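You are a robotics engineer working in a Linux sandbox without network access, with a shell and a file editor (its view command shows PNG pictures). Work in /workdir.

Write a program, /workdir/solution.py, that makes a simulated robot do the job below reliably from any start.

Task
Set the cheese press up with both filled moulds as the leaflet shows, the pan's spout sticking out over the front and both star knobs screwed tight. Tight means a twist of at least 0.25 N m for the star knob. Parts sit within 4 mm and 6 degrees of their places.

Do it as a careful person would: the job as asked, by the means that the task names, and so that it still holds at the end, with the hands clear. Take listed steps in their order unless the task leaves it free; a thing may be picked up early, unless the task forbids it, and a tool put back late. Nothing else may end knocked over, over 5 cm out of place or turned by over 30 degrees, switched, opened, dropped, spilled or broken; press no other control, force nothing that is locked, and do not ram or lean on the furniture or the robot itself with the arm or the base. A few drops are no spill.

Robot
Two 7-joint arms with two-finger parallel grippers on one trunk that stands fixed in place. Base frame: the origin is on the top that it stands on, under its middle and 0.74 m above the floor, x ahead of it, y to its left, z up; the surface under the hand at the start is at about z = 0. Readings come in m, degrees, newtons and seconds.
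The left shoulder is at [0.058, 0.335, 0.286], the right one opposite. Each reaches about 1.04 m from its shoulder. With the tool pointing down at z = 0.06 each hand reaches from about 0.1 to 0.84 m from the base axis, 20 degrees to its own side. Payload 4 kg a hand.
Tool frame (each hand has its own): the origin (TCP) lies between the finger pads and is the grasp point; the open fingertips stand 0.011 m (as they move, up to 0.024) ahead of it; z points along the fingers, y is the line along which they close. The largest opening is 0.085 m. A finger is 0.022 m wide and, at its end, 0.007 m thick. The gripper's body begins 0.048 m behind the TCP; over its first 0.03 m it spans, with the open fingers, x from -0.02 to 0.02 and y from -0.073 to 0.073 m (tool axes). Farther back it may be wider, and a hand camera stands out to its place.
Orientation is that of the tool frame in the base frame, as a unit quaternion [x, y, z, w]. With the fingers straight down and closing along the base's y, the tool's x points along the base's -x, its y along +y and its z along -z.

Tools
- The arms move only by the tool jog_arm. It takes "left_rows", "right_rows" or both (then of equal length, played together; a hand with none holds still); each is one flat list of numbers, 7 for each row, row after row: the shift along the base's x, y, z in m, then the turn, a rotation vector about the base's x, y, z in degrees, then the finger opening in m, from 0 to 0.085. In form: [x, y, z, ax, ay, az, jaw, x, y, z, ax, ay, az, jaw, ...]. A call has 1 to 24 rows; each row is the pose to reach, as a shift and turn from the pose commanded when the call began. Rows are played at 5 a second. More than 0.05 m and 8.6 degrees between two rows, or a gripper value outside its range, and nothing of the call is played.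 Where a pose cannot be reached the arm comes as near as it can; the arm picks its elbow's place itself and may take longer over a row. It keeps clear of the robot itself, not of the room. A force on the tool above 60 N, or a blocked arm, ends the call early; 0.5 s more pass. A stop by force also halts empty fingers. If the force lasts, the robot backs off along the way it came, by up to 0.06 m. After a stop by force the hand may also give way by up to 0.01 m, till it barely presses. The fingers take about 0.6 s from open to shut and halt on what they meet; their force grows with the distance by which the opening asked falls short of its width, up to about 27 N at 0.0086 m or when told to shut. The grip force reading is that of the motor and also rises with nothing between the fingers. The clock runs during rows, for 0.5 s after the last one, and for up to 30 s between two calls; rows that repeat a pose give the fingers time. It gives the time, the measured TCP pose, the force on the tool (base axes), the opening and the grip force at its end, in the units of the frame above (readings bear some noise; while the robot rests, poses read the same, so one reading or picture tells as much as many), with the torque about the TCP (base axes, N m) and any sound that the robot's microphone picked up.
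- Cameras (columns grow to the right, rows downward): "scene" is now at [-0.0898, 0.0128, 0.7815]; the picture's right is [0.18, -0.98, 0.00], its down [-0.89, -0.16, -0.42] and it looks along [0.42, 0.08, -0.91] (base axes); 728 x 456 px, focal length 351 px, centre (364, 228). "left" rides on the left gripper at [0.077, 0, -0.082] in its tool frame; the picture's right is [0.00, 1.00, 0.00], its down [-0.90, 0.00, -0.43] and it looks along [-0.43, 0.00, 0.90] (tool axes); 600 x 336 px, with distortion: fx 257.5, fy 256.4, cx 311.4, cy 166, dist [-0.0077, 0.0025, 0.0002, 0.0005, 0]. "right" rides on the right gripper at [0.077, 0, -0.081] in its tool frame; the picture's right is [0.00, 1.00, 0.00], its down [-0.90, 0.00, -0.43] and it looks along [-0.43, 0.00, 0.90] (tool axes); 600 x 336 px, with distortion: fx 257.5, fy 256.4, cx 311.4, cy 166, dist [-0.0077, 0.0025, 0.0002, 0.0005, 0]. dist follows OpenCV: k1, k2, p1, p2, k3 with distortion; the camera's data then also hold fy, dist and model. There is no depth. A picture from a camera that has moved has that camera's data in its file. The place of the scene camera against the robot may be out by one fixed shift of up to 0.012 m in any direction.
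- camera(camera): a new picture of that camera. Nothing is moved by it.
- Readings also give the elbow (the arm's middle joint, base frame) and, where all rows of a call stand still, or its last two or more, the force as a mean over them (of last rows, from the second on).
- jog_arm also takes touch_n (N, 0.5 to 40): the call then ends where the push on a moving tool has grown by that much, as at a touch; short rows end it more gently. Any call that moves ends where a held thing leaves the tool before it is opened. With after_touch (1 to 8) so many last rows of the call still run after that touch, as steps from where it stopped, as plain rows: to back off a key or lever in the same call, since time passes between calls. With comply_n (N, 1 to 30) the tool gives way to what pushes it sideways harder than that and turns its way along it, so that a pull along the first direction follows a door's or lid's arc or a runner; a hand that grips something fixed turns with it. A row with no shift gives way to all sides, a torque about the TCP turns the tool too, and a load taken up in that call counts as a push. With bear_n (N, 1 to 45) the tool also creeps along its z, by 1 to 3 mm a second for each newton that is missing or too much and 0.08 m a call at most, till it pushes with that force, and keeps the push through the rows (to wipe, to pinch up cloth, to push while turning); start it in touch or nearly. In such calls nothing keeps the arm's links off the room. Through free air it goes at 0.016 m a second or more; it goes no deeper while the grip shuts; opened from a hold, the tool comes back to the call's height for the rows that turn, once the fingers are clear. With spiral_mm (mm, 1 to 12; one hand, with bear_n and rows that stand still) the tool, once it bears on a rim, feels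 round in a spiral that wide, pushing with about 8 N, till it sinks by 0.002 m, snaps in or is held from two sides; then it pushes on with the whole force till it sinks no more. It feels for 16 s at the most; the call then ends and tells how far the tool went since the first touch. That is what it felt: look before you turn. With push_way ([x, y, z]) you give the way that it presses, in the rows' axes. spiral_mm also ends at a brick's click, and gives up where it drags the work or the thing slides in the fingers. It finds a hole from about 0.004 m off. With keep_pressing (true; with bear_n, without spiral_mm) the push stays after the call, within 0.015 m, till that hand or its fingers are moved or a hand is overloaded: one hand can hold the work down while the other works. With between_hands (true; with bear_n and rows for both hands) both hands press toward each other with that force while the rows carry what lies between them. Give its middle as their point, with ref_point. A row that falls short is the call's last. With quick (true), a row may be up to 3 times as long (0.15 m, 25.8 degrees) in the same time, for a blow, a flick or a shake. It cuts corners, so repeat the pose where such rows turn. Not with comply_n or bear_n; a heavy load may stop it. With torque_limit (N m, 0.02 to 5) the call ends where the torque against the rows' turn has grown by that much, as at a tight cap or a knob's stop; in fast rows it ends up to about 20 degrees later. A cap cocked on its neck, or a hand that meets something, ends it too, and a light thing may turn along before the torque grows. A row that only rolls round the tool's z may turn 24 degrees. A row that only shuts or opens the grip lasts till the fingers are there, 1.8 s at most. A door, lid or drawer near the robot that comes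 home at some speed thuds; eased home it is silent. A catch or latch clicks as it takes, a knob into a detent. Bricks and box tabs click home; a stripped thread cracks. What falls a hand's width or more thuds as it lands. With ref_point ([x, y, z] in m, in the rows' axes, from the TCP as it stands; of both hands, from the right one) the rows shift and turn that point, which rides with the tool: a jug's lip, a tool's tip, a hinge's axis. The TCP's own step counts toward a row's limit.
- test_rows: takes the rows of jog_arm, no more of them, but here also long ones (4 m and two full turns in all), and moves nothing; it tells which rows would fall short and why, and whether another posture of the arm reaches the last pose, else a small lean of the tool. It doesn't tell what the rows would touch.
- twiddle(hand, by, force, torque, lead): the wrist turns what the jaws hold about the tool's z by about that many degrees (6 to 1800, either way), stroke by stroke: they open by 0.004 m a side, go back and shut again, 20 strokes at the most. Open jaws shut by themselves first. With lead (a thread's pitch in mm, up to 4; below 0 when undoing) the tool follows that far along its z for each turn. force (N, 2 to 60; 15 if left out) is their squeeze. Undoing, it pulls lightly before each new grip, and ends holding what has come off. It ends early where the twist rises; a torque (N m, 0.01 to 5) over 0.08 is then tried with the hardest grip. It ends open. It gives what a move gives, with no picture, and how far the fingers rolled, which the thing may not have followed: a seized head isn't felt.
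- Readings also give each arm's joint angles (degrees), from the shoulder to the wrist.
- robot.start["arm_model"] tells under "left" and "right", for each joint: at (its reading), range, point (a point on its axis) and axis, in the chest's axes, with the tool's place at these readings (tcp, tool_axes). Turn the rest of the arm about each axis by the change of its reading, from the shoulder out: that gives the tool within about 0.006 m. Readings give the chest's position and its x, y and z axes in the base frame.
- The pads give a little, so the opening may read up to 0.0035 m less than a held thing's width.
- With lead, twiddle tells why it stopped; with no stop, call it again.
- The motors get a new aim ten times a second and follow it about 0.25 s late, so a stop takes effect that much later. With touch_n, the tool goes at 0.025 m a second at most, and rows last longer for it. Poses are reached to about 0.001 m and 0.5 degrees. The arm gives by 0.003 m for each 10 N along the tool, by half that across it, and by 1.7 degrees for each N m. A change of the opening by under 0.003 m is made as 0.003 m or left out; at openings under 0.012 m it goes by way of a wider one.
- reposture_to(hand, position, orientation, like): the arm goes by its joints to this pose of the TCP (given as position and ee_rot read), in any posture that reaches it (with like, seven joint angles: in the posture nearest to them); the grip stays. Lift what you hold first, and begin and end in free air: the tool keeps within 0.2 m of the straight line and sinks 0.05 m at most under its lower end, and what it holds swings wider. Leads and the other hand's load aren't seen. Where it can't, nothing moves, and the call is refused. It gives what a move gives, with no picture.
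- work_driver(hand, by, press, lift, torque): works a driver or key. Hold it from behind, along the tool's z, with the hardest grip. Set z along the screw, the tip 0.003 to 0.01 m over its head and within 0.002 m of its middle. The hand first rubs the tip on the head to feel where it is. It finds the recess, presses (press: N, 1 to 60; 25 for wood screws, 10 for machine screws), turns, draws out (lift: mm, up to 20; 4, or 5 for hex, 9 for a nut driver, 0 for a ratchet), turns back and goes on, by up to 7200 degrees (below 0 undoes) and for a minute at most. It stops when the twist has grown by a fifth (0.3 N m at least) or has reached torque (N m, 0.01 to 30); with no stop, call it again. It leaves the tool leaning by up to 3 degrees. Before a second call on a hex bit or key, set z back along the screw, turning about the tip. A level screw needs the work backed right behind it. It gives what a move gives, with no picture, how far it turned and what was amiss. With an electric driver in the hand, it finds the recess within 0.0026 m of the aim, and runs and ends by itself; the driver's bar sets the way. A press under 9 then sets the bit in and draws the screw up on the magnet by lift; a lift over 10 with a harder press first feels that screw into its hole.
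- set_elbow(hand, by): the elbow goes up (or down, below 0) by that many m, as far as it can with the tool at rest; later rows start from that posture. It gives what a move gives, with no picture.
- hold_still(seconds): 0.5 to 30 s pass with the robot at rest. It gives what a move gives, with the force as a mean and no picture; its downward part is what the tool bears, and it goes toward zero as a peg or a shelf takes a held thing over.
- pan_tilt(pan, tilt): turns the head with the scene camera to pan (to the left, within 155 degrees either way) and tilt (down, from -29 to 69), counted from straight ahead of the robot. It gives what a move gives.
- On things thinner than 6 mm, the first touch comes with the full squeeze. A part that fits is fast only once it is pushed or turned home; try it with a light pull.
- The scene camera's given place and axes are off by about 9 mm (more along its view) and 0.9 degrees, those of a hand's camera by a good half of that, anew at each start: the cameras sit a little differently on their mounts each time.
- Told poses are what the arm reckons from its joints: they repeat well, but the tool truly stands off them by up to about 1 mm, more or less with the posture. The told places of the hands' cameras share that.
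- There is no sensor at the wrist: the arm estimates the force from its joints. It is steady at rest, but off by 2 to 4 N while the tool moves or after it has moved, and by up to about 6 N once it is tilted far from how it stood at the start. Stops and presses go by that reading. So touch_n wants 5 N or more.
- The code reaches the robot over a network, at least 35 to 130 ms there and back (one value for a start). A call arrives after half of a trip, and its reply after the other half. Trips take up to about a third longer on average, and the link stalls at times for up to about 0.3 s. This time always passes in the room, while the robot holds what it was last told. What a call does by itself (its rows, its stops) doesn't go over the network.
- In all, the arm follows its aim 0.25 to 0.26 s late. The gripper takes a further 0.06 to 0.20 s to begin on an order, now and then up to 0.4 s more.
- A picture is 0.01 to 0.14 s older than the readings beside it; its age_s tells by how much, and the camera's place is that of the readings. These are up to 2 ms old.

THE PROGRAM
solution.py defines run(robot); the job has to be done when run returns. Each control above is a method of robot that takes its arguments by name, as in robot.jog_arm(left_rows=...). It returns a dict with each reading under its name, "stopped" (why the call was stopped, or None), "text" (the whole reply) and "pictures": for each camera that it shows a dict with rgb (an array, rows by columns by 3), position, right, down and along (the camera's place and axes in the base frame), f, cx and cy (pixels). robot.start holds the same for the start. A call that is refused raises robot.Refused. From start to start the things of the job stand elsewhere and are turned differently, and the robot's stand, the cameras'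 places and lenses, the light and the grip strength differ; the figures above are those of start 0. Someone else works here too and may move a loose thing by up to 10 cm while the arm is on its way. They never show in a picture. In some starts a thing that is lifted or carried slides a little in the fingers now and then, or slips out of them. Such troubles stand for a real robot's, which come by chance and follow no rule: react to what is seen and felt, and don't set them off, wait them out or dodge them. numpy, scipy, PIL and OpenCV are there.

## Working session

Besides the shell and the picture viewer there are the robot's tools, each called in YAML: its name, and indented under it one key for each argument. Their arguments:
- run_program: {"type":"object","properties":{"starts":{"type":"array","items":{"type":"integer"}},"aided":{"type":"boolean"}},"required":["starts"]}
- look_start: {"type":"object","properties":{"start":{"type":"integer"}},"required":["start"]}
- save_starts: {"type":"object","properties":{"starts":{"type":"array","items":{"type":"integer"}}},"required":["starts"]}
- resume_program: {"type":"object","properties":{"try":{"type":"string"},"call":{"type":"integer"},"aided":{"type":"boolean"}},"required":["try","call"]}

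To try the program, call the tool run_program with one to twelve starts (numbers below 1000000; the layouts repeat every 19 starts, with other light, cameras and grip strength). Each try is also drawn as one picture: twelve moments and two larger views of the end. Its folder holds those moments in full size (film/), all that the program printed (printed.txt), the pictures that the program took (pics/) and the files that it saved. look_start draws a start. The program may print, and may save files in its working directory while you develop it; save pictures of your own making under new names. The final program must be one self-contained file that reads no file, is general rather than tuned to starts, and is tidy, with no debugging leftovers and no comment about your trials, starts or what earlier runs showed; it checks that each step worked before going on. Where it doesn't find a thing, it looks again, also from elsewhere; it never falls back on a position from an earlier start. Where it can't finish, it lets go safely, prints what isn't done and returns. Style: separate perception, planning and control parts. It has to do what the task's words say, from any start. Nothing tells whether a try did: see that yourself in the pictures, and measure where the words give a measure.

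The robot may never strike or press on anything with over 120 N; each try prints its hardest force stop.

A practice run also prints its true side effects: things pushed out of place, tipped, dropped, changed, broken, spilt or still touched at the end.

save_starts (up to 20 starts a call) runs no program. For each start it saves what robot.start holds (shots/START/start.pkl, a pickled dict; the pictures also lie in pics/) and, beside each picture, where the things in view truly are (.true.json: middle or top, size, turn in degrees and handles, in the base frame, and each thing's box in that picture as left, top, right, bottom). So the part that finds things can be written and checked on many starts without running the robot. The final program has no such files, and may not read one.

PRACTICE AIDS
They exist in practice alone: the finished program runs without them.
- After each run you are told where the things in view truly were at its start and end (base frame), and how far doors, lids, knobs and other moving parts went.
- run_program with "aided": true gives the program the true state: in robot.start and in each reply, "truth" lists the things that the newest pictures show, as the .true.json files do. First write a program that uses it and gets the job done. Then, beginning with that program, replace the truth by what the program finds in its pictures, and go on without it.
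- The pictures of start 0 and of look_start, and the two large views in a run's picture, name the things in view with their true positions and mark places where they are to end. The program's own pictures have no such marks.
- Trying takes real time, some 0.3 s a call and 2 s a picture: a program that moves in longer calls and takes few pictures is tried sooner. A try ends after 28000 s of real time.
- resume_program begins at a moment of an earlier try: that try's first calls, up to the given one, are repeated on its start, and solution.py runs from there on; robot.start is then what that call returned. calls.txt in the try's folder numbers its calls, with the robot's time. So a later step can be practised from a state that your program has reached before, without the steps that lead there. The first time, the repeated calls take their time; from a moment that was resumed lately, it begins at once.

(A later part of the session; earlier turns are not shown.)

```bash
cd /workdir && ls -la . src dev && wc -l src/*.py && cat src/a_geometry.py src/b_models.py
```

```text
.:
total 84
drwxr-xr-x  9 agent agent  4096 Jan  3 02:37 .
drwxr-xr-x 22 root  root   4096 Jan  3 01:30 ..
drwxr-xr-x  2 agent agent  4096 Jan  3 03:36 dev
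drwxr-xr-x  2 agent agent  4096 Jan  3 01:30 pics
drwxr-xr-x 21 agent agent  4096 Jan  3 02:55 runs
drwxr-xr-x 21 agent agent  4096 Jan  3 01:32 shots
-rw-r--r--  1 agent agent 47092 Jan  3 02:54 solution.py
drwxr-xr-x  2 agent agent  4096 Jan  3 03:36 src
drwxr-xr-x  3 agent agent  4096 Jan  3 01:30 start0
drwxr-xr-x  2 agent agent  4096 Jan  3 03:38 v

dev:
total 172
drwxr-xr-x 2 agent agent  4096 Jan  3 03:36 .
drwxr-xr-x 9 agent agent  4096 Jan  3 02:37 ..
-rw-r--r-- 1 agent agent  2294 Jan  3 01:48 base.py
-rw-r--r-- 1 agent agent   287 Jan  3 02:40 build.py
-rw-r--r-- 1 agent agent  1606 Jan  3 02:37 c1.py
-rw-r--r-- 1 agent agent  1642 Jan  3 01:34 e1.py
-rw-r--r-- 1 agent agent  2803 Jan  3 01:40 e2.py
-rw-r--r-- 1 agent agent  2853 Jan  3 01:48 e3.py
-rw-r--r-- 1 agent agent  1577 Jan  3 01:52 e4.py
-rw-r--r-- 1 agent agent   540 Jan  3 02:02 e5.py
-rw-r--r-- 1 agent agent   871 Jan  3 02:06 e6.py
-rw-r--r-- 1 agent agent   946 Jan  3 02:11 e7.py
-rw-r--r-- 1 agent agent   694 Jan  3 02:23 e8.py
-rw-r--r-- 1 agent agent   794 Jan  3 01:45 m1.py
-rw-r--r-- 1 agent agent  1580 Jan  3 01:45 m2.py
-rw-r--r-- 1 agent agent  3208 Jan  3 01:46 m3.py
-rw-r--r-- 1 agent agent  1450 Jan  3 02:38 m4.py
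-rw-r--r-- 1 agent agent  4092 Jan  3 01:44 meas.py
-rw-r--r-- 1 agent agent   851 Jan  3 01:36 mont.py
-rw-r--r-- 1 agent agent   534 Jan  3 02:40 p1.py
-rw-r--r-- 1 agent agent  2573 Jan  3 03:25 p2.py
-rw-r--r-- 1 agent agent  1442 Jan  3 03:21 p3.py
-rw-r--r-- 1 agent agent  3299 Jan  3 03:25 p4.py
-rw-r--r-- 1 agent agent   617 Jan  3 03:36 p5.py
-rw-r--r-- 1 agent agent   331 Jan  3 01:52 showlog.py
-rw-r--r-- 1 agent agent 59444 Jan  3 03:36 sol.py
-rw-r--r-- 1 agent agent  2361 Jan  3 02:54 t_survey.py
-rw-r--r-- 1 agent agent  1590 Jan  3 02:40 tools.py
-rw-r--r-- 1 agent agent   272 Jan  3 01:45 x1.npy

src:
total 76
drwxr-xr-x 2 agent agent  4096 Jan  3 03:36 .
drwxr-xr-x 9 agent agent  4096 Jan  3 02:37 ..
-rw-r--r-- 1 agent agent  6696 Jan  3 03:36 a_geometry.py
-rw-r--r-- 1 agent agent 11450 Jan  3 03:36 b_models.py
-rw-r--r-- 1 agent agent 14508 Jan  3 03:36 c_perception.py
-rw-r--r-- 1 agent agent  7550 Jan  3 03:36 d_scene.py
-rw-r--r-- 1 agent agent 13601 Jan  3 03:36 e_planning.py
-rw-r--r-- 1 agent agent  5639 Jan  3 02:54 g_control.py
  197 src/a_geometry.py
  338 src/b_models.py
  288 src/c_perception.py
  152 src/d_scene.py
  314 src/e_planning.py
  141 src/g_control.py
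 1430 total
"""Sets a cheese press up: pan, grid, moulds, followers, beam, washers and star knobs.

Lengths are in millimetres, angles in degrees, poses are 4x4 matrices in the base frame.
The parts of this file: geometry, models, perception, planning, control, and the job itself.
"""

import bisect
import functools
import itertools
from dataclasses import dataclass, field

import cv2
import numpy as np
from scipy import ndimage
from scipy.spatial.transform import Rotation

# ======================================================================================
# Geometry
# ======================================================================================

UP = np.array([0.0, 0.0, 1.0])


def frame(at=(0, 0, 0), yaw=0.0, tilt=(0, 0, 0)):
    """The pose that is turned by yaw about z, then by the rotation vector tilt, and lies at `at`."""
    cos, sin = np.cos(np.radians(yaw)), np.sin(np.radians(yaw))
    pose = np.eye(4)
    pose[:3, :3] = cv2.Rodrigues(np.radians(np.asarray(tilt, float)))[0] @ [[cos, -sin, 0], [sin, cos, 0], [0, 0, 1]]
    pose[:3, 3] = at
    return pose


def inverse(pose):
    return np.linalg.inv(pose)


def carry(pose, points):
    """Points given in the frame `pose`, in that frame's parent."""
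    return np.asarray(points, float) @ pose[:3, :3].T + pose[:3, 3]


def nudged(pose, shift=(0, 0, 0), turn=(0, 0, 0)):
    """The pose shifted, and turned about its own origin, along the base's axes."""
    result = frame(tilt=turn) @ pose
    result[:3, 3] = pose[:3, 3] + shift
    return result


def raised(pose, by):
    return nudged(pose, UP * by)


def turn_between(start, end):
    """The rotation vector, in the base's axes, that turns one pose into the other."""
    return Rotation.from_matrix(end[:3, :3] @ start[:3, :3].T).as_rotvec(degrees=True)


def tilt_from(start, end):
    """The shortest rotation vector that takes one direction to another."""
    axis = np.cross(start, end)
    return unit(axis) * np.degrees(np.arctan2(length(axis), np.dot(start, end)))


def tilt_of(pose):
    return np.degrees(np.arccos(np.clip(pose[2, 2], -1, 1)))


def yaw_of(pose):
    """The turn about z that is left when the pose's tilt is taken out."""
    return bearing(nudged(pose, turn=tilt_from(pose[:3, 2], UP))[:3, 0])


def bearing(vector):
    return np.degrees(np.arctan2(vector[..., 1], vector[..., 0]))


def wrapped(angle):
    return (angle + 180.0) % 360.0 - 180.0


def length(vectors):
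    return np.linalg.norm(vectors, axis=-1)


def unit(vectors):
    return vectors / (length(vectors)[..., None] + 1e-12)


def apart(one, other):
    """The horizontal distance between two poses."""
    return length(one[:2, 3] - other[:2, 3])


def lattice(*axes):
    return np.stack(np.meshgrid(*axes, indexing="ij"), axis=-1)


def ring(radius, count, centre=(0, 0)):
    angles = np.linspace(0, 2 * np.pi, count, endpoint=False)
    return np.reshape(radius, (-1, 1)) * np.column_stack([np.cos(angles), np.sin(angles)]) + centre


def stroke(start, end, spacing):
    """Points along a straight line, without its ends."""
    count = max(1, round(length(np.subtract(end, start)) / spacing))
    return np.linspace(start, end, 2 * count + 1)[1::2]


def corners(half_x, half_y):
    """The corners of a rectangle, anticlockwise, with the first one repeated."""
    return [(half_x, -half_y), (half_x, half_y), (-half_x, half_y), (-half_x, -half_y), (half_x, -half_y)]


def border(half_x, half_y, spacing):
    return np.vstack([stroke(a, b, spacing) for a, b in itertools.pairwise(corners(half_x, half_y))])


def at_height(points, z):
    return np.column_stack([points, np.full(len(points), z, float)])


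@dataclass
class Solid:
    """A box, or a cylinder or tube along the z axis of its pose."""

    pose: np.ndarray
    half: np.ndarray
    round: bool = False
    bore: float = 0.0

    def moved(self, pose):
        return Solid(pose @ self.pose, self.half, self.round, self.bore)

    def grown(self, by):
        return Solid(self.pose, np.maximum(self.half + by, 0.1), self.round, self.bore and self.bore - by)

    def holds(self, points):
        points = carry(inverse(self.pose), points)
        radius = length(points[..., :2])
        return (np.abs(points) < self.half).all(-1) & ((radius < self.half[0]) & (radius >= self.bore) | (not self.round))

    def span(self, start, way):
        """For the rays start + t * way: t where they first enter and where they leave (less, if they miss)."""
        start = (start - self.pose[:3, 3]) @ self.pose[:3, :3]
        way = way @ self.pose[:3, :3]
        way = np.where(np.abs(way) < 1e-7, 1e-7, way)
        one, other = (-self.half - start) / way, (self.half - start) / way
        enter, leave = np.minimum(one, other).max(-1), np.maximum(one, other).min(-1)
        if self.round:
            inside, outside = _within_radius(start[..., :2], way[..., :2], self.half[0])
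            enter, leave = np.maximum(enter, inside), np.minimum(leave, outside)
        if self.bore:
            inside, outside = _within_radius(start[..., :2], way[..., :2], self.bore)
            enter = np.where((inside <= enter) & (enter < outside), outside, enter)
        return enter, leave

    def skin(self, spacing):
        """Points all over the surface."""
        steps = [np.linspace(-1, 1, int(np.ceil(2 * half / spacing)) + 1) for half in self.half]
        points = lattice(*steps).reshape(-1, 3)
        points = points[np.abs(points).max(1) > 0.999]
        if self.round:
            points[:, :2] = unit(points[:, :2]) * np.abs(points[:, :2]).max(1, keepdims=True)
        return carry(self.pose, points * self.half)


def _within_radius(start, way, radius):
    a, b = (way**2).sum(-1), (way * start).sum(-1)
    root = np.sqrt(np.maximum(b * b - a * ((start**2).sum(-1) - radius**2), 0))
    return (-b - root) / a, (root - b) / a


def box(x, y, z):
    limits = np.sort(np.array([x, y, z], float))
    return Solid(frame(limits.mean(1)), np.diff(limits)[:, 0] / 2)


def cylinder(radius, z, centre=(0, 0), bore=0.0):
    return Solid(frame((*centre, np.mean(z))), np.array([radius, radius, abs(z[1] - z[0]) / 2]), True, bore)


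def rod(radius, start, end):
    way = np.subtract(end, start)
    pose = frame(np.add(start, end) / 2, tilt=tilt_from(UP, way))
    return Solid(pose, np.array([radius, radius, length(way) / 2 + radius / 2]), True)


def hidden(points, eye, solids):
    """Which of the points lie behind one of the solids, seen from the eye."""
    ways = points - eye
    result = np.zeros(points.shape[:-1], bool)
    for solid in solids:
        enter, leave = solid.span(eye, ways)
        result |= (enter < leave) & (enter < 1) & (leave > 0)
    return result


# ======================================================================================
# Models of the things and of the robot
# ======================================================================================

# Mixes of red, green and blue in which a material is lighter than what borders on it.
WARM = np.array([1.0, 0.0, -1.0])
GREENISH = np.array([-1.2, 1.8, -0.6])
REDDISH = np.array([0.7, -0.7, 0.0])
PALE = np.array([0.0, 0.15, 0.45])
BLUISH = np.array([-2.0, 0.0, 2.0])
INKY = np.array([-1.0, -0.2, 0.8])

# Colours as ranges of log(red / green), log(green / blue) and log(brightness), with the table as zero.
COLOURS = {
    "wood": ((0.15, 0.60), (0.27, 1.50), (-1.0, 9.0)),
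    "brass": ((0.00, 0.50), (0.53, 2.50), (-1.0, 9.0)),
    "curd": ((-0.03, 0.17), (0.17, 0.55), (0.0, 9.0)),
    "white": ((-0.08, 0.12), (-0.08, 0.16), (0.4, 9.0)),
    "green": ((-2.00, -0.22), (0.12, 1.50), (-2.0, 9.0)),
    "grey": ((-0.10, 0.10), (-0.15, 0.12), (-1.0, 0.9)),
    "red": ((0.68, 3.00), (-0.30, 0.50), (-1.3, 9.0)),
}


# Creases and the shaded edges at a thing's foot are less sharp than the outline of its top.
CREASE_WEIGHT, FOOT_WEIGHT = 0.3, 0.45


@dataclass
class Wall:
    """An upright wall of a thing, as points along its outline; its upper and lower edges show in pictures."""

    outline: np.ndarray
    outward: np.ndarray
    z: tuple
    tint: np.ndarray
    foot: bool = True
    radius: float = 0.0

    def edges(self, eye):
        """Points on the edges that show to the eye, the directions along and across them, and their weights."""
        outward = at_height(self.outward, 0)
        along = np.cross(UP, outward)
        side_shows = ((eye[:2] - self.outline) * self.outward).sum(1) > 0
        found = []
        for z, sign in [(self.z[1], 1), (self.z[0], -1)][: 1 + self.foot]:
            points = at_height(self.outline, z)
            if (eye[2] - z) * sign > 0:
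                found.append((points, along, outward, np.where(side_shows, CREASE_WEIGHT, 1.0)))
            else:
                ones = np.ones(side_shows.sum())
                found.append((points[side_shows], along[side_shows], np.outer(ones, UP * sign), ones * FOOT_WEIGHT))
        if 0 < 1.5 * self.radius < length(eye[:2]):
            for sign in (1, -1):
                side = frame(yaw=bearing(eye) + sign * np.degrees(np.arccos(self.radius / length(eye[:2]))))[:3, 0]
                points = stroke(*(side * self.radius + UP * z for z in self.z), 4)
                ones = np.ones(len(points))
                found.append((points, np.outer(ones, UP), np.outer(ones, side), ones))
        return [np.concatenate(column) for column in zip(*found)]


def straight_wall(path, z, tint, foot=True, spacing=6):
    """A wall along a path that has the material on its left."""
    outline, outward = [], []
    for start, end in itertools.pairwise(path):
        points = stroke(start, end, spacing)
        outline.append(points)
        outward.append(np.tile(unit(np.array([end[1] - start[1], start[0] - end[0]], float)), (len(points), 1)))
    return Wall(np.vstack(outline), np.vstack(outward), z, tint, foot)


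def round_wall(radius, z, tint, foot=True):
    count = int(np.clip(2.4 * radius, 32, 64))
    return Wall(ring(radius, count), ring(1, count), z, tint, foot, radius)


def hole_wall(radius, z, tint, centre=(0, 0)):
    count = int(np.clip(2.4 * radius, 16, 64))
    return Wall(ring(radius, count, centre), -ring(1, count), z, tint, foot=False)


def star_wall(z, tint):
    outline = ring(STAR[0] + STAR[1] * np.cos(5 * np.linspace(0, 2 * np.pi, 60, endpoint=False)), 60)
    along = unit(np.roll(outline, -1, axis=0) - np.roll(outline, 1, axis=0))
    return Wall(outline, along @ [[0, -1], [1, 0]], z, tint)


@dataclass
class Pattern:
    """How a thing shows from above: points that have its colour, and points round it that have not."""

    colour: str
    inside: np.ndarray
    outside: np.ndarray
    cell: float
    yaws: tuple = (0,)


@dataclass(eq=False)
class Kind:
    """A kind of thing in its own frame, which has its origin under the middle and x along the long side.

    `size` is its reach from the middle, `spins` are the turns at which it fits its place.
    """

    name: str
    solids: list
    walls: list
    pattern: Pattern
    size: float
    height: float
    spins: tuple = (0,)
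    round: bool = False


def slab_pattern(colour, half_x, half_y, z, cell, yaws):
    inset = 1.6 * cell
    inside = np.vstack([border(half_x - inset, half_y - inset, 5 * cell), stroke((-half_x, 0), (half_x, 0), 50)])
    outside = border(half_x + 2 * cell, half_y + 2 * cell, 4 * cell)
    return Pattern(colour, at_height(inside, z), at_height(outside, z), cell, tuple(yaws))


POST_X, POST_TOP, MOULD_X = 140.0, 156.0, 56.0
STAR = (21.3, 2.4)
SIDES = (1, -1)
ANY_SPIN = tuple(range(0, 360, 15))

PRESS = Kind(
    "press",
    [box((-170, 170), (-68, 68), (0, 30))]
    + [cylinder(9, (30, 119), (s * POST_X, 0)) for s in SIDES]
    + [cylinder(5, (119, POST_TOP), (s * POST_X, 0)) for s in SIDES]
    + [box((s * 118.5, s * 124.5), (-40, 40), (30, 36)) for s in SIDES]
    + [box((s * 51, s * 101), (t * 58.5, t * 64.5), (30, 36)) for s in SIDES for t in SIDES],
    [straight_wall(corners(170.1, 68.1), (1.2, 28.6), WARM)],
    slab_pattern("wood", 170, 68, 30, 8, range(0, 180, 4)),
    size=183,
    height=POST_TOP,
)

PAN_LINING = [(-10, -84), (-10, -53), *corners(113, 53)[3::-1], (10, -53), (10, -84)]
PAN = Kind(
    "whey pan",
    [box((-116, 116), (-56, 56), (0, 4)), box((-116, 116), (53, 56), (0, 22)), box((-13, 13), (-84, -56), (0, 4))]
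    + [box((s * 113, s * 116), (-56, 56), (0, 22)) for s in SIDES]
    + [box((s * 10, s * 116), (-56, -53), (0, 22)) for s in SIDES]
    + [box((s * 10, s * 13), (-84, -56), (0, 22)) for s in SIDES],
    [straight_wall(PAN_LINING, (4, 22), INKY, False, 3)],
    slab_pattern("white", 112, 52, 12, 6, range(0, 180, 5)),
    size=129,
    height=22,
)

GRID = Kind(
    "draining grid",
    [box((-111.5, 111.5), (-51.5, 51.5), (0, 6)), box((-5, 5), (-30, 30), (6, 30))],
    [straight_wall(corners(111.5, 51.5), (2.5, 6), GREENISH, spacing=4)],
    slab_pattern("green", 111.5, 51.5, 6, 5, range(0, 180, 4)),
    size=123,
    height=30,
    spins=(0, 180),
)

MOULD = Kind(
    "cheese mould",
    [cylinder(42, (0, 62), bore=39), cylinder(39, (0, 38))],
    [round_wall(42.2, (1.5, 62), PALE), hole_wall(39, (38, 62), PALE)],
    Pattern("curd", at_height(np.vstack([ring(8, 4), ring(24, 12)]), 38), at_height(ring(54, 16), 38), 4),
    size=42,
    height=62,
    spins=ANY_SPIN,
    round=True,
)

FOLLOWER = Kind(
    "follower",
    [cylinder(37.5, (0, 12)), cylinder(15, (12, 40))],
    [round_wall(37.5, (2, 11.6), WARM), round_wall(14.5, (12, 39.6), WARM, foot=False)],
    Pattern("wood", at_height(np.vstack([ring(10, 4), ring(30, 16)]), 12), at_height(ring(46, 20), 12), 4),
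    size=37.5,
    height=40,
    spins=ANY_SPIN,
    round=True,
)

BEAM = Kind(
    "beam",
    [box((-165, 165), (-20, 20), (0, 22))],
    [straight_wall(corners(165, 20), (0.6, 21.9), WARM, spacing=4)]
    + [hole_wall(6, (0, 22), WARM, (s * POST_X, 0)) for s in SIDES],
    slab_pattern("wood", 165, 20, 18, 6, range(0, 180, 3)),
    size=166,
    height=22,
    spins=(0, 180),
)

WASHER = Kind(
    "washer",
    [cylinder(14.5, (0, 6))],
    [round_wall(14.8, (2.5, 5.8), WARM), hole_wall(5.5, (0, 5.5), WARM)],
    Pattern("brass", at_height(ring(10, 12), 6), at_height(np.vstack([ring(21, 12), ring(1, 3)]), 6), 2.5),
    size=14.5,
    height=6,
    spins=ANY_SPIN,
    round=True,
)

KNOB = Kind(
    "star knob",
    [cylinder(11, (0, 14)), cylinder(19, (14, 26))] + [cylinder(6, (15, 26), lobe) for lobe in ring(17.8, 5)],
    [star_wall((15.3, 26), REDDISH), round_wall(11, (1, 14), REDDISH)],
    Pattern("red", at_height(np.vstack([ring(5, 4), ring(15, 10)]), 26), at_height(ring(33, 12), 26), 3),
    size=25,
    height=28,
    spins=ANY_SPIN,
)

PEG_BOARD = Kind(
    "peg board",
    [box((-85, 85), (-62.5, 62.5), (0, 8))],
    [straight_wall(corners(85, 62.5), (2, 8), WARM)],
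    slab_pattern("wood", 85, 62.5, 8, 5, range(0, 180, 5)),
    size=105,
    height=8,
)

LEAFLET_SLOPE = frame((0, 0, 132.5), tilt=(54.5, 0, 0))


@dataclass
class LeaningWall:
    """A wall whose own frame is tilted within the thing."""

    wall: Wall
    pose: np.ndarray

    @property
    def tint(self):
        return self.wall.tint

    def edges(self, eye):
        points, along, across, weights = self.wall.edges(carry(inverse(self.pose), eye))
        return carry(self.pose, points), along @ self.pose[:3, :3].T, across @ self.pose[:3, :3].T, weights


LEAFLET = Kind(
    "leaflet",
    [box((-210, 210), (-161, 161), (-2, 2)).moved(LEAFLET_SLOPE)],
    [LeaningWall(straight_wall(corners(210, 161), (-2, 2), PALE, False, 12), LEAFLET_SLOPE)],
    Pattern(
        "white",
        carry(LEAFLET_SLOPE, at_height(lattice(np.linspace(-195, 195, 7), [-145, -50, 50]).reshape(-1, 2), 0)),
        carry(LEAFLET_SLOPE, at_height([(x, -185) for x in range(-200, 201, 50)]
                                       + [(s * 232, y) for s in SIDES for y in (-145, -50, 50)], 0)),
        8,
        tuple(range(-130, -49, 4)),
    ),
    size=230,
    height=265,
)


@dataclass(eq=False)
class Thing:
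    kind: Kind
    pose: np.ndarray

    @property
    def at(self):
        return self.pose[:3, 3]

    @property
    def solids(self):
        return [solid.moved(self.pose) for solid in self.kind.solids]

    def skin(self, spacing, grown=0.0):
        return np.vstack([solid.grown(grown).skin(spacing) for solid in self.solids])

    def overlaps(self, other):
        points = self.skin(8, grown=-3)
        return any(solid.grown(-1.5).holds(points).any() for solid in other.solids)


HANDS = {"left": 1, "right": -1}
SHOULDERS = {hand: np.array([59.0, side * 333.0, 286.0]) for hand, side in HANDS.items()}
UPPER_ARM, FOREARM, WRIST_TO_TCP = 421.0, 314.0, 309.5
WIDEST = 85.0

ROBOT_STAND = [
    cylinder(47, (0, 60)),
    box((-50, 66), (-30, 30), (60, 106)),
    rod(24, (-8, 0, 110), (-95, 0, 620)),
    *(cylinder(52, (0, 300), (60, side * 330)) for side in SIDES),
]


def tip_reach(opening):
    """How far the fingertips stand ahead of the TCP."""
    return np.sqrt(57.0**2 - (opening / 2 - 5) ** 2) - 32.0


def finger_solids(opening):
    """The two fingers with their links, in the tool frame."""
    gap, tip = opening / 2, tip_reach(opening)
    return [
        solid
        for s in SIDES
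        for solid in (
            box((-11, 11), (s * gap, s * (gap + 7)), (tip - 38, tip)),
            box((-11, 11), (s * (gap + 7), s * (gap + 13.5)), (tip - 42, tip - 6)),
            box((-14, 14), (s * gap, s * (gap + 25)), (tip - 45, tip - 38)),
            box((-15, 15), (s * gap, s * (gap + 35)), (tip - 62, tip - 45)),
            box((-20, 20), (0, s * (gap / 2 + 56)), (-98, tip - 62)),
        )
    ]


HAND_BODY = [
    cylinder(40, (-160, -78)),
    box((-56, -30), (-22, 22), (-127, -79)),
    cylinder(48, (-340, -160)),
    box((30, 95), (-47, 47), (-205, -150)),
]
HAND_CAMERA = box((38, 101), (-23, 23), (-128, -78))


def hand_solids(opening):
    return finger_solids(opening) + HAND_BODY + [HAND_CAMERA]


def wrist_of(tool):
    return tool[..., :3, 3] - WRIST_TO_TCP * tool[..., :3, 2]


def arm_solids(hand, elbow, tool):
    return [rod(62, SHOULDERS[hand], elbow), rod(56, elbow, wrist_of(tool))]
```

```bash
cd /workdir && cat src/c_perception.py
```

```text
# ======================================================================================
# Perception
# ======================================================================================

WORK_AREA = ((20.0, 800.0), (-720.0, 780.0))

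# How far a pose may be from its first guess: shifts along x, y, z and turns about them.
FIXED = np.zeros(6)
LEVEL = np.array([30, 30, 0, 0, 0, 30.0])
FREE = np.array([30, 30, 15, 25, 25, 30.0])
HELD_FAST = np.array([2, 1.0, 0.6, 0.4, 0.6, 1.5])
HELD_LOOSELY = np.array([8, 1.5, 5, 2, 10, 4])
MOUNT_ERROR = np.array([6, 6, 8, 0.7, 0.7, 0.7])
POSTURE_ERROR = np.array([0.6, 0.6, 0.4, 0.08, 0.08, 0.08])

COARSE = (14, 10, 7, 5, 3, 2, 2)
FINE = (7, 5, 3, 2, 2)
WEAKEST_EDGE = 0.035


@dataclass(eq=False)
class Camera:
    """What is learnt about a camera: the error of its mount, and the colour that the table has in it."""

    mount: np.ndarray = field(default_factory=lambda: np.zeros(6))
    greys: list = field(default_factory=list)


class View:
    """A picture without distortion and colour cast, with the pose it was taken from."""

    def __init__(self, camera, picture, robot_solids):
        self.camera = camera
        self.robot_solids = [solid.grown(2.5) for solid in robot_solids]
        self.slack = np.zeros(6)
        self.told = frame(np.array(picture["position"]) * 1000)
        axes = np.column_stack([picture["right"], picture["down"], picture["along"]])
        self.told[:3, :3] = Rotation.from_matrix(axes).as_matrix()
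        self.focal = np.array([picture["f"], picture.get("fy", picture["f"])])
        self.centre = np.array([picture["cx"], picture["cy"]]) - 0.5
        image = np.asarray(picture["rgb"], np.float32)
        self.size = np.array(image.shape[1::-1])
        if "dist" in picture:
            lens = np.array([[self.focal[0], 0, self.centre[0]], [0, self.focal[1], self.centre[1]], [0, 0, 1]])
            maps = cv2.initUndistortRectifyMap(lens, np.array(picture["dist"]), None, lens, self.size, cv2.CV_32FC1)
            image = cv2.remap(image, *maps, cv2.INTER_CUBIC, borderMode=cv2.BORDER_REPLICATE)
        self.image = np.maximum(cv2.GaussianBlur(image, (0, 0), 0.6), 0)
        self.image /= self._table_colour()
        self._colours = {}

    def _table_colour(self):
        """The table is the commonest dull grey; its hue is pooled over all pictures of the camera."""
        points = lattice(np.arange(80, 720, 8), np.arange(-520, 520, 8), [0.0]).reshape(-1, 3)
        pixels, shown = self.project(points)
        shown[shown] = ~hidden(points[shown], self.pose[:3, 3], self.robot_solids)
        colours = self.image[pixels[shown, 1].astype(int), pixels[shown, 0].astype(int)]
        colours = colours[(np.ptp(colours, axis=1) < 0.25 * colours.max(1)) & (colours.mean(1) > 25)]
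        if len(colours) > 100:
            colours = colours[colours.mean(1) < 1.6 * np.percentile(colours.mean(1), 25)]
            self.camera.greys.append(np.median(colours, axis=0))
        greys = np.array(self.camera.greys or [np.full(3, 85.0)])
        hue = np.median(greys / greys.mean(1, keepdims=True), axis=0)
        return (hue * np.mean([greys[-1].mean(), np.median(greys.mean(1))])).astype(np.float32)

    @property
    def pose(self):
        error = self.camera.mount + self.slack
        return self.told @ frame(error[:3], tilt=error[3:])

    def project(self, points):
        """The pixels of points, and whether they are in the picture."""
        local = carry(inverse(self.pose), points)
        pixels = local[..., :2] / np.maximum(local[..., 2:], 1.0) * self.focal + self.centre
        return pixels, (local[..., 2] > 20) & (pixels > 2).all(-1) & (pixels < self.size - 3).all(-1)

    def rays(self, pixels):
        flat = (pixels - self.centre) / self.focal
        return np.concatenate([flat, np.ones_like(flat[..., :1])], axis=-1) @ self.pose[:3, :3].T

    def colour(self, name):
        """How well each pixel fits a colour, from 0 to 1."""
        if name not in self._colours:
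            red, green, blue = np.log(self.image + 0.04).transpose(2, 0, 1)
            result = np.float32(1)
            for value, (low, high) in zip((red - green, green - blue, np.log(self.image.mean(2) + 0.04)), COLOURS[name]):
                result = result * np.clip(0.5 + np.minimum(value - low, high - value) / 0.08, 0, 1)
            self._colours[name] = result.astype(np.float32)
        return self._colours[name]

    def open_pixels(self, solids):
        """1 for the pixels that show neither the robot nor one of the solids, else 0."""
        pixels = lattice(np.arange(2, self.size[1], 4), np.arange(2, self.size[0], 4))[..., ::-1]
        eye, rays = self.pose[:3, 3], self.rays(pixels)
        covered = hidden(eye + 2000 * rays, eye, self.robot_solids + solids)
        return cv2.resize(np.float32(~ndimage.binary_dilation(covered)), self.size, interpolation=cv2.INTER_NEAREST)


def sample(image, pixels):
    pixels = np.clip(pixels, -10, 5000).astype(np.float32)
    return cv2.remap(image, pixels[..., 0], pixels[..., 1], cv2.INTER_LINEAR, borderMode=cv2.BORDER_REPLICATE)


# ---- Fitting models to the edges in pictures -----------------------------------------


class Edges:
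    """The edges of a thing that should show in a view, and where the picture has them."""

    def __init__(self, thing, view, others):
        self.thing, self.view = thing, view
        eye = view.pose[:3, 3]
        columns = []
        for wall in thing.kind.walls:
            edges = wall.edges(carry(inverse(thing.pose), eye))
            columns.append((*edges, np.tile(wall.tint, (len(edges[0]), 1))))
        points, along, across, weights, tints = (np.concatenate(column) for column in zip(*columns))
        placed = carry(thing.pose, points)
        shown = view.project(placed)[1]
        if shown.any():
            own = [solid.grown(-1.0) for solid in thing.solids]
            shown[shown] = ~hidden(placed[shown], eye, view.robot_solids + others + own)
        self.points, self.along, self.across, self.tints = points[shown], along[shown], across[shown], tints[shown]
        self.weights = weights[shown]

    def search(self, reach):
        """Looks across each edge, up to `reach` pixels either way, for the step in colour."""
        pixels, ahead, aside = (
            self.view.project(carry(self.thing.pose, self.points + 0.1 * way))[0] for way in (0, self.along, self.across)
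        )
        along = unit(ahead - pixels)
        normals = along @ [[0, -1], [1, 0]]
        self.normals = normals * np.where(((aside - pixels) * normals).sum(1) < 0, -1, 1)[:, None]
        offsets = np.arange(-reach - 1.5, reach + 1.51, 0.5)
        line = pixels[:, None] + self.normals[:, None] * offsets[:, None]
        profile = sum(sample(self.view.image, line + step * along[:, None]) for step in (-1, 0, 1)) / 3
        profile = np.einsum("nkc,nc->nk", profile, self.tints)
        fall = (profile[:, :-4] - profile[:, 4:]) / 2
        before, middle, after = fall[:, :-2], fall[:, 1:-1], fall[:, 2:]
        offsets = offsets[3:-3]
        peaks = (middle >= before) & (middle > after) & (middle > WEAKEST_EDGE)
        merit = peaks * np.sqrt(np.abs(middle)) * np.exp(-0.7 * (offsets / reach) ** 2)
        best = np.arange(len(pixels)), merit.argmax(1)
        bend = np.minimum(before[best] - 2 * middle[best] + after[best], -1e-6)
        offset = offsets[best[1]] + np.clip(0.25 * (before[best] - after[best]) / bend, -0.25, 0.25)
        self.found = merit[best] > 0
        self.targets = pixels + self.normals * offset[:, None]

    def misfit(self):
        """Pixels from each model edge to the one found, the points, and pixels gained per mm that they move."""
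        pose = self.view.pose
        placed = carry(self.thing.pose, self.points)
        local = carry(inverse(pose), placed)
        flat = local[:, :2] / local[:, 2:]
        slope = self.normals * self.view.focal / local[:, 2:]
        slope = np.column_stack([slope, -(slope * flat).sum(1)]) @ pose[:3, :3].T
        return ((self.targets - flat * self.view.focal - self.view.centre) * self.normals).sum(1), placed, slope

    def hits(self):
        misfit, _, slope = self.misfit()
        return self.weights * self.found * (np.abs(misfit) < np.maximum(1.2, 0.7 * length(slope)))


@dataclass
class Match:
    """How much of a thing's edges should have shown, and how much of it did."""

    expected: float = 0.0
    found: float = 0.0

    @property
    def share(self):
        return self.found / (self.expected + 6.0)

    @property
    def good(self):
        return self.share > 0.5


def fit(freedom, views, scenery=(), reaches=FINE, axes=np.eye(3), mounts=False, postures=False):
    """Adjusts poses till the models' edges lie on those in the views; gives a Match for each thing.

    `freedom` tells for each thing how far it may go along `axes`. With `mounts` the cameras' mounts are
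    adjusted too, with `postures` the small error of each single view. `scenery` may hide edges.
    """
    spreads = {thing: spread * [1, 1, 1, 1, 1, not thing.kind.round] for thing, spread in freedom.items()}
    spreads.update({view.camera: MOUNT_ERROR for view in views if mounts})
    spreads.update({view: POSTURE_ERROR for view in views if postures})
    slots = {owner: np.arange(6) + 6 * index for index, owner in enumerate(spreads)}
    spread = np.concatenate(list(spreads.values()))
    free = spread > 0
    state = np.concatenate([getattr(owner, "mount", getattr(owner, "slack", FIXED)) for owner in spreads])
    everything = set(scenery) | set(freedom)
    for reach in reaches:
        all_edges = []
        for thing in freedom:
            others = [solid.grown(0.5) for other in everything - {thing} for solid in other.solids]
            all_edges += [edges for view in views if len((edges := Edges(thing, view, others)).points)]
        for edges in all_edges:
            edges.search(reach)
        for _ in range(3 if free.any() else 0):
            stiffness = np.diag(1 / np.maximum(spread, 1e-3) ** 2)
            pull = -stiffness @ state
            for edges in all_edges:
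                slot, rows, misfit = _equations(edges, slots, axes)
                weights = edges.weights * edges.found / (1 + (misfit / max(0.5, reach / 4)) ** 2)
                stiffness[np.ix_(slot, slot)] += rows.T @ (rows * weights[:, None])
                pull[slot] += rows.T @ (misfit * weights)
            step = np.zeros(len(state))
            step[free] = np.linalg.solve(stiffness[np.ix_(free, free)], pull[free])
            state += step
            for owner, slot in slots.items():
                if isinstance(owner, Thing):
                    owner.pose = nudged(owner.pose, axes @ step[slot[:3]], axes @ step[slot[3:]])
                else:
                    setattr(owner, "mount" if isinstance(owner, Camera) else "slack", state[slot].copy())
    matches = {thing: Match() for thing in freedom}
    for edges in all_edges:
        matches[edges.thing].expected += edges.weights.sum()
        matches[edges.thing].found += edges.hits().sum()
    return matches


def _equations(edges, slots, axes):
    """The unknowns that bear on some edges, how the edges move with them, and how far they are off."""
    misfit, points, slope = edges.misfit()
    eye = edges.view.pose
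    slot, rows = [], []
    for owner, pivot, basis, sign in (
        (edges.thing, edges.thing.at, axes, 1),
        (edges.view.camera, eye[:3, 3], eye[:3, :3], -1),
        (edges.view, eye[:3, 3], eye[:3, :3], -1),
    ):
        if owner in slots:
            slot.append(slots[owner])
            rows += [sign * slope @ basis, sign * np.radians(np.cross(points - pivot, slope)) @ basis]
    return np.concatenate(slot), np.hstack(rows), misfit


def best_fit(kind, poses, views, scenery, freedom=LEVEL, reaches=FINE, axes=np.eye(3)):
    """Fits from each of several first guesses; gives the thing that fits best and its Match."""
    results = []
    for pose in poses:
        thing = Thing(kind, pose)
        results.append((thing, fit({thing: freedom}, views, scenery, reaches, axes)[thing]))
    return max(results, key=lambda result: result[1].share)


# ---- Searching for things by their colour --------------------------------------------


def colour_plan(views, masks, colour, xs, ys, z):
    """A colour's share in each cell of a level plane, from all views; nearer ones count more."""
    points = lattice(xs, ys, [z])[:, :, 0]
    total, weight = np.full(points.shape[:2], 0.25e-3), np.full(points.shape[:2], 1e-3)
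    for view, mask in zip(views, masks):
        pixels, shown = view.project(points)
        nearness = shown * sample(mask, pixels) * (view.focal[0] / length(points - view.pose[:3, 3])) ** 2
        total += nearness * sample(view.colour(colour), pixels)
        weight += nearness
    return total / weight


def suspects(kind, views, screens=(), area=WORK_AREA, base=0.0, count=4):
    """The poses, standing at the height `base` within the area, where a kind's pattern fits best."""
    pattern = kind.pattern
    points = np.vstack([pattern.inside, pattern.outside])
    signs = np.concatenate([np.full(len(part), sign / len(part)) for part, sign in
                            ((pattern.inside, 1), (pattern.outside, -1))])
    rim = int(length(points[:, :2]).max() / pattern.cell) + 1
    xs, ys = (np.arange(low - rim * pattern.cell, high + rim * pattern.cell, pattern.cell) for low, high in area)
    solids = [solid.grown(4) for thing in screens for solid in thing.solids]
    masks = [view.open_pixels(solids) for view in views]
    plans = {z: colour_plan(views, masks, pattern.colour, xs, ys, z + base) for z in set(points[:, 2])}
    scores = np.zeros((len(pattern.yaws), len(xs) - 2 * rim, len(ys) - 2 * rim))
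    for score, yaw in zip(scores, pattern.yaws):
        cells = rim + np.rint(carry(frame(yaw=yaw), points)[:, :2] / pattern.cell).astype(int)
        for (i, j), z, sign in zip(cells, points[:, 2], signs):
            score += sign * plans[z][i : i + score.shape[0], j : j + score.shape[1]]
    best = scores.max(0)
    peaks = np.argwhere((best == ndimage.maximum_filter(best, 9)) & (best > 0.12))
    poses = []
    for i, j in sorted(peaks, key=lambda peak: -best[tuple(peak)]):
        pose = frame((xs[rim + i], ys[rim + j], base), pattern.yaws[scores[:, i, j].argmax()])
        if len(poses) < count and all(apart(pose, other) > 5 * pattern.cell for other in poses):
            poses.append(pose)
    return poses
```

```bash
cd /workdir && cat src/d_scene.py
```

```text
# ---- What is known of the table ------------------------------------------------------

STOCK = {LEAFLET: 1, PEG_BOARD: 1, BEAM: 1, PAN: 1, GRID: 1, MOULD: 2, FOLLOWER: 2, KNOB: 2, WASHER: 2}

# Heights on which a part may lie flat: table, peg board, press, pan, grid, curd, follower, beam.
LEVELS = np.array([0, 8, 30, 34, 40, 78, 90, 141.0])


def around(point, radius):
    return tuple((max(low, middle - radius), min(high, middle + radius)) for middle, (low, high) in zip(point, WORK_AREA))


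def nearest_views(views, point, count=7):
    showing = [view for view in views if view.project(point)[1]
               and not hidden(point[None], view.pose[:3, 3], view.robot_solids)[0]]
    return sorted(showing, key=lambda view: length(view.pose[:3, 3] - point) / view.focal[0])[:count]


def upright_guesses(kind, pose):
    """First guesses for a thing whose pattern was seen at a pose."""
    if kind is PAN:
        return [pose, pose @ frame(yaw=180)]
    if kind is KNOB:
        return [raised(pose, 4) @ frame(yaw=spin) for spin in (0, 24, 48)]
    if kind is WASHER:
        return [pose, raised(pose, 8)] + [nudged(pose, 6 * UP, (*tilt, 0)) for tilt in ring(25, 4)]
    return [pose]


class Scene:
    """The things on the table, as last seen."""

    def __init__(self):
        self.press = None
        self.things = []
        self.wall = None

    def of_kind(self, kind):
        return [thing for thing in self.things if thing.kind is kind]

    def without(self, *things):
        return [thing for thing in self.things if thing not in things]

    def forget(self, thing):
        self.things = self.without(thing)

    def get_bearings(self, views):
        """Finds the leaflet, the wall and the press roughly; tells whether the press shows."""
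        self.things = [Thing(LEAFLET, pose) for pose in suspects(LEAFLET, views, count=1)]
        self.find_wall(views)
        poses = suspects(PRESS, views, self.things, count=3)
        if poses:
            press, match = best_fit(PRESS, poses, views[:1], self.things, reaches=COARSE)
            if match.share > 0.35:
                # The press is the same from both sides; its y axis shall point away from the robot.
                self.press = Thing(PRESS, frame(press.at, wrapped(2 * (yaw_of(press.pose) + 90)) / 2 - 90))
                self.things.append(self.press)
        return self.press is not None

    def find_wall(self, views):
        """The wall stands where the table's grey ends."""
        xs, ys = np.arange(500, 1000, 5), np.arange(-600, 600, 20)
        masks = [view.open_pixels([]) for view in views]
        grey = (colour_plan(views, masks, "grey", xs, ys, 0) > 0.6).mean(1)
        self.wall = xs[np.argmax(np.cumsum(grey - 0.2))] - 10.0

    def calibrate(self, views):
        """Finds the press and the errors of the cameras' mounts together; tells whether that worked."""
        distant = [view for view in views if length(view.pose[:3, 3] - self.press.at) > 290]
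        fit({self.press: LEVEL}, distant, self.things, COARSE, mounts=True)
        return fit({self.press: LEVEL}, views, self.things, mounts=True, postures=True)[self.press].share > 0.65

    def take_stock(self, views, keep=()):
        """Finds all things but those in `keep` anew."""
        self.things = [self.press, *keep]
        for kind, count in STOCK.items():
            while len(self.of_kind(kind)) < count and self.find(kind, views):
                pass

    def refine(self, views):
        """Fits the cameras' mounts and all things that stand level together."""
        level = {thing: LEVEL for thing in self.things if thing.kind is not LEAFLET and tilt_of(thing.pose) < 1}
        fit(level, views, self.things, FINE[2:], mounts=True, postures=True)

    def find(self, kind, views, area=WORK_AREA, bases=(0,)):
        """Looks for one more thing of a kind and adds it; None if there is none."""
        freedom = FREE if kind in (WASHER, KNOB) or len(bases) > 1 else LEVEL
        best, least = None, 0.45 if kind is LEAFLET else 0.55
        for base in bases:
            for pose in suspects(kind, views, self.of_kind(LEAFLET), area, base, 12 if kind is WASHER else 4):
                if any(apart(pose, twin.pose) < kind.size and abs(twin.at[2] - base) < 30 for twin in self.of_kind(kind)):
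                    continue
                near = nearest_views(views, pose[:3, 3] + UP * kind.height / 2)
                thing, match = best_fit(kind, upright_guesses(kind, pose), near, self.things, freedom, COARSE[1:])
                if match.share > least and self.is_credible(thing, near):
                    best, least = (thing, near), match.share
                if least > 0.8:
                    break
        if best:
            self.things.append(best[0])
            self.lay_flat(*best)
        return best and best[0]

    def is_credible(self, thing, views):
        """A thing must be over the table, outside the other things, and have its colour."""
        if thing.skin(10)[:, 2].min() < -6 or any(thing.overlaps(other) for other in self.without(thing)):
            return False
        colour = "wood" if thing.kind is WASHER else thing.kind.pattern.colour
        points = carry(thing.pose, thing.kind.pattern.inside)
        shares = [sample(view.colour(colour), view.project(points)[0][None]).mean() for view in views]
        return max(shares) > 0.3

    def lay_flat(self, thing, views):
        """A thing that seems to lie about flat on a known height is taken to lie exactly so."""
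        level = LEVELS[np.abs(LEVELS - thing.at[2]).argmin()]
        rise = thing.kind.size * np.sin(np.radians(tilt_of(thing.pose)))
        if abs(level - thing.at[2]) < 3.9 and rise < 3.2 + thing.kind.size / 100 and tilt_of(thing.pose) < 90:
            middle = carry(thing.pose, UP * thing.kind.height * 0.7)
            thing.pose = frame((*middle[:2], level), yaw_of(thing.pose))
            fit({thing: LEVEL}, views, self.things, FINE[1:])

    def confirm(self, thing, views):
        """Fits a thing to new views, near where it was; tells whether it is there."""
        flat = tilt_of(thing.pose) < 0.1
        seen, match = best_fit(thing.kind, [thing.pose], views, self.without(thing), LEVEL if flat else FREE / 6, COARSE[1:])
        if match.good:
            thing.pose = seen.pose
        return match.good

    def anchor(self, view, fixed):
        """Corrects a view by things that are known; gives the move from the told to the corrected frame."""
        before = view.pose
        fit({thing: FIXED for thing in fixed}, [view], self.things, FINE[1:], postures=True)
        return view.pose @ inverse(before)

    def fit_held(self, part, views, tool):
        """Fits a part that is in the fingers, where it may have slid; tells whether it was made out."""
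        others, axes = self.without(part), tool[:3, :3]
        seen, match = best_fit(part.kind, [part.pose], views, others, HELD_FAST, FINE, axes)
        slides = [((0, 0, 0), 0)]
        if match.share < 0.7:
            slides += [((x, 0, z), turn) for x in (-6, 0, 6) for z in (0, 6) for turn in (-8, 0, 8)]
        pinch = tool @ frame((0, 0, 15))
        guesses = [pinch @ frame(shift, tilt=(0, turn, 0)) @ inverse(pinch) @ part.pose for shift, turn in slides]
        slid, better = best_fit(part.kind, guesses, views, others, HELD_LOOSELY, COARSE, axes)
        if better.share > match.share + 0.06:
            seen, match = slid, better
        if match.share > 0.4:
            part.pose = seen.pose
        return match.share > 0.4
```

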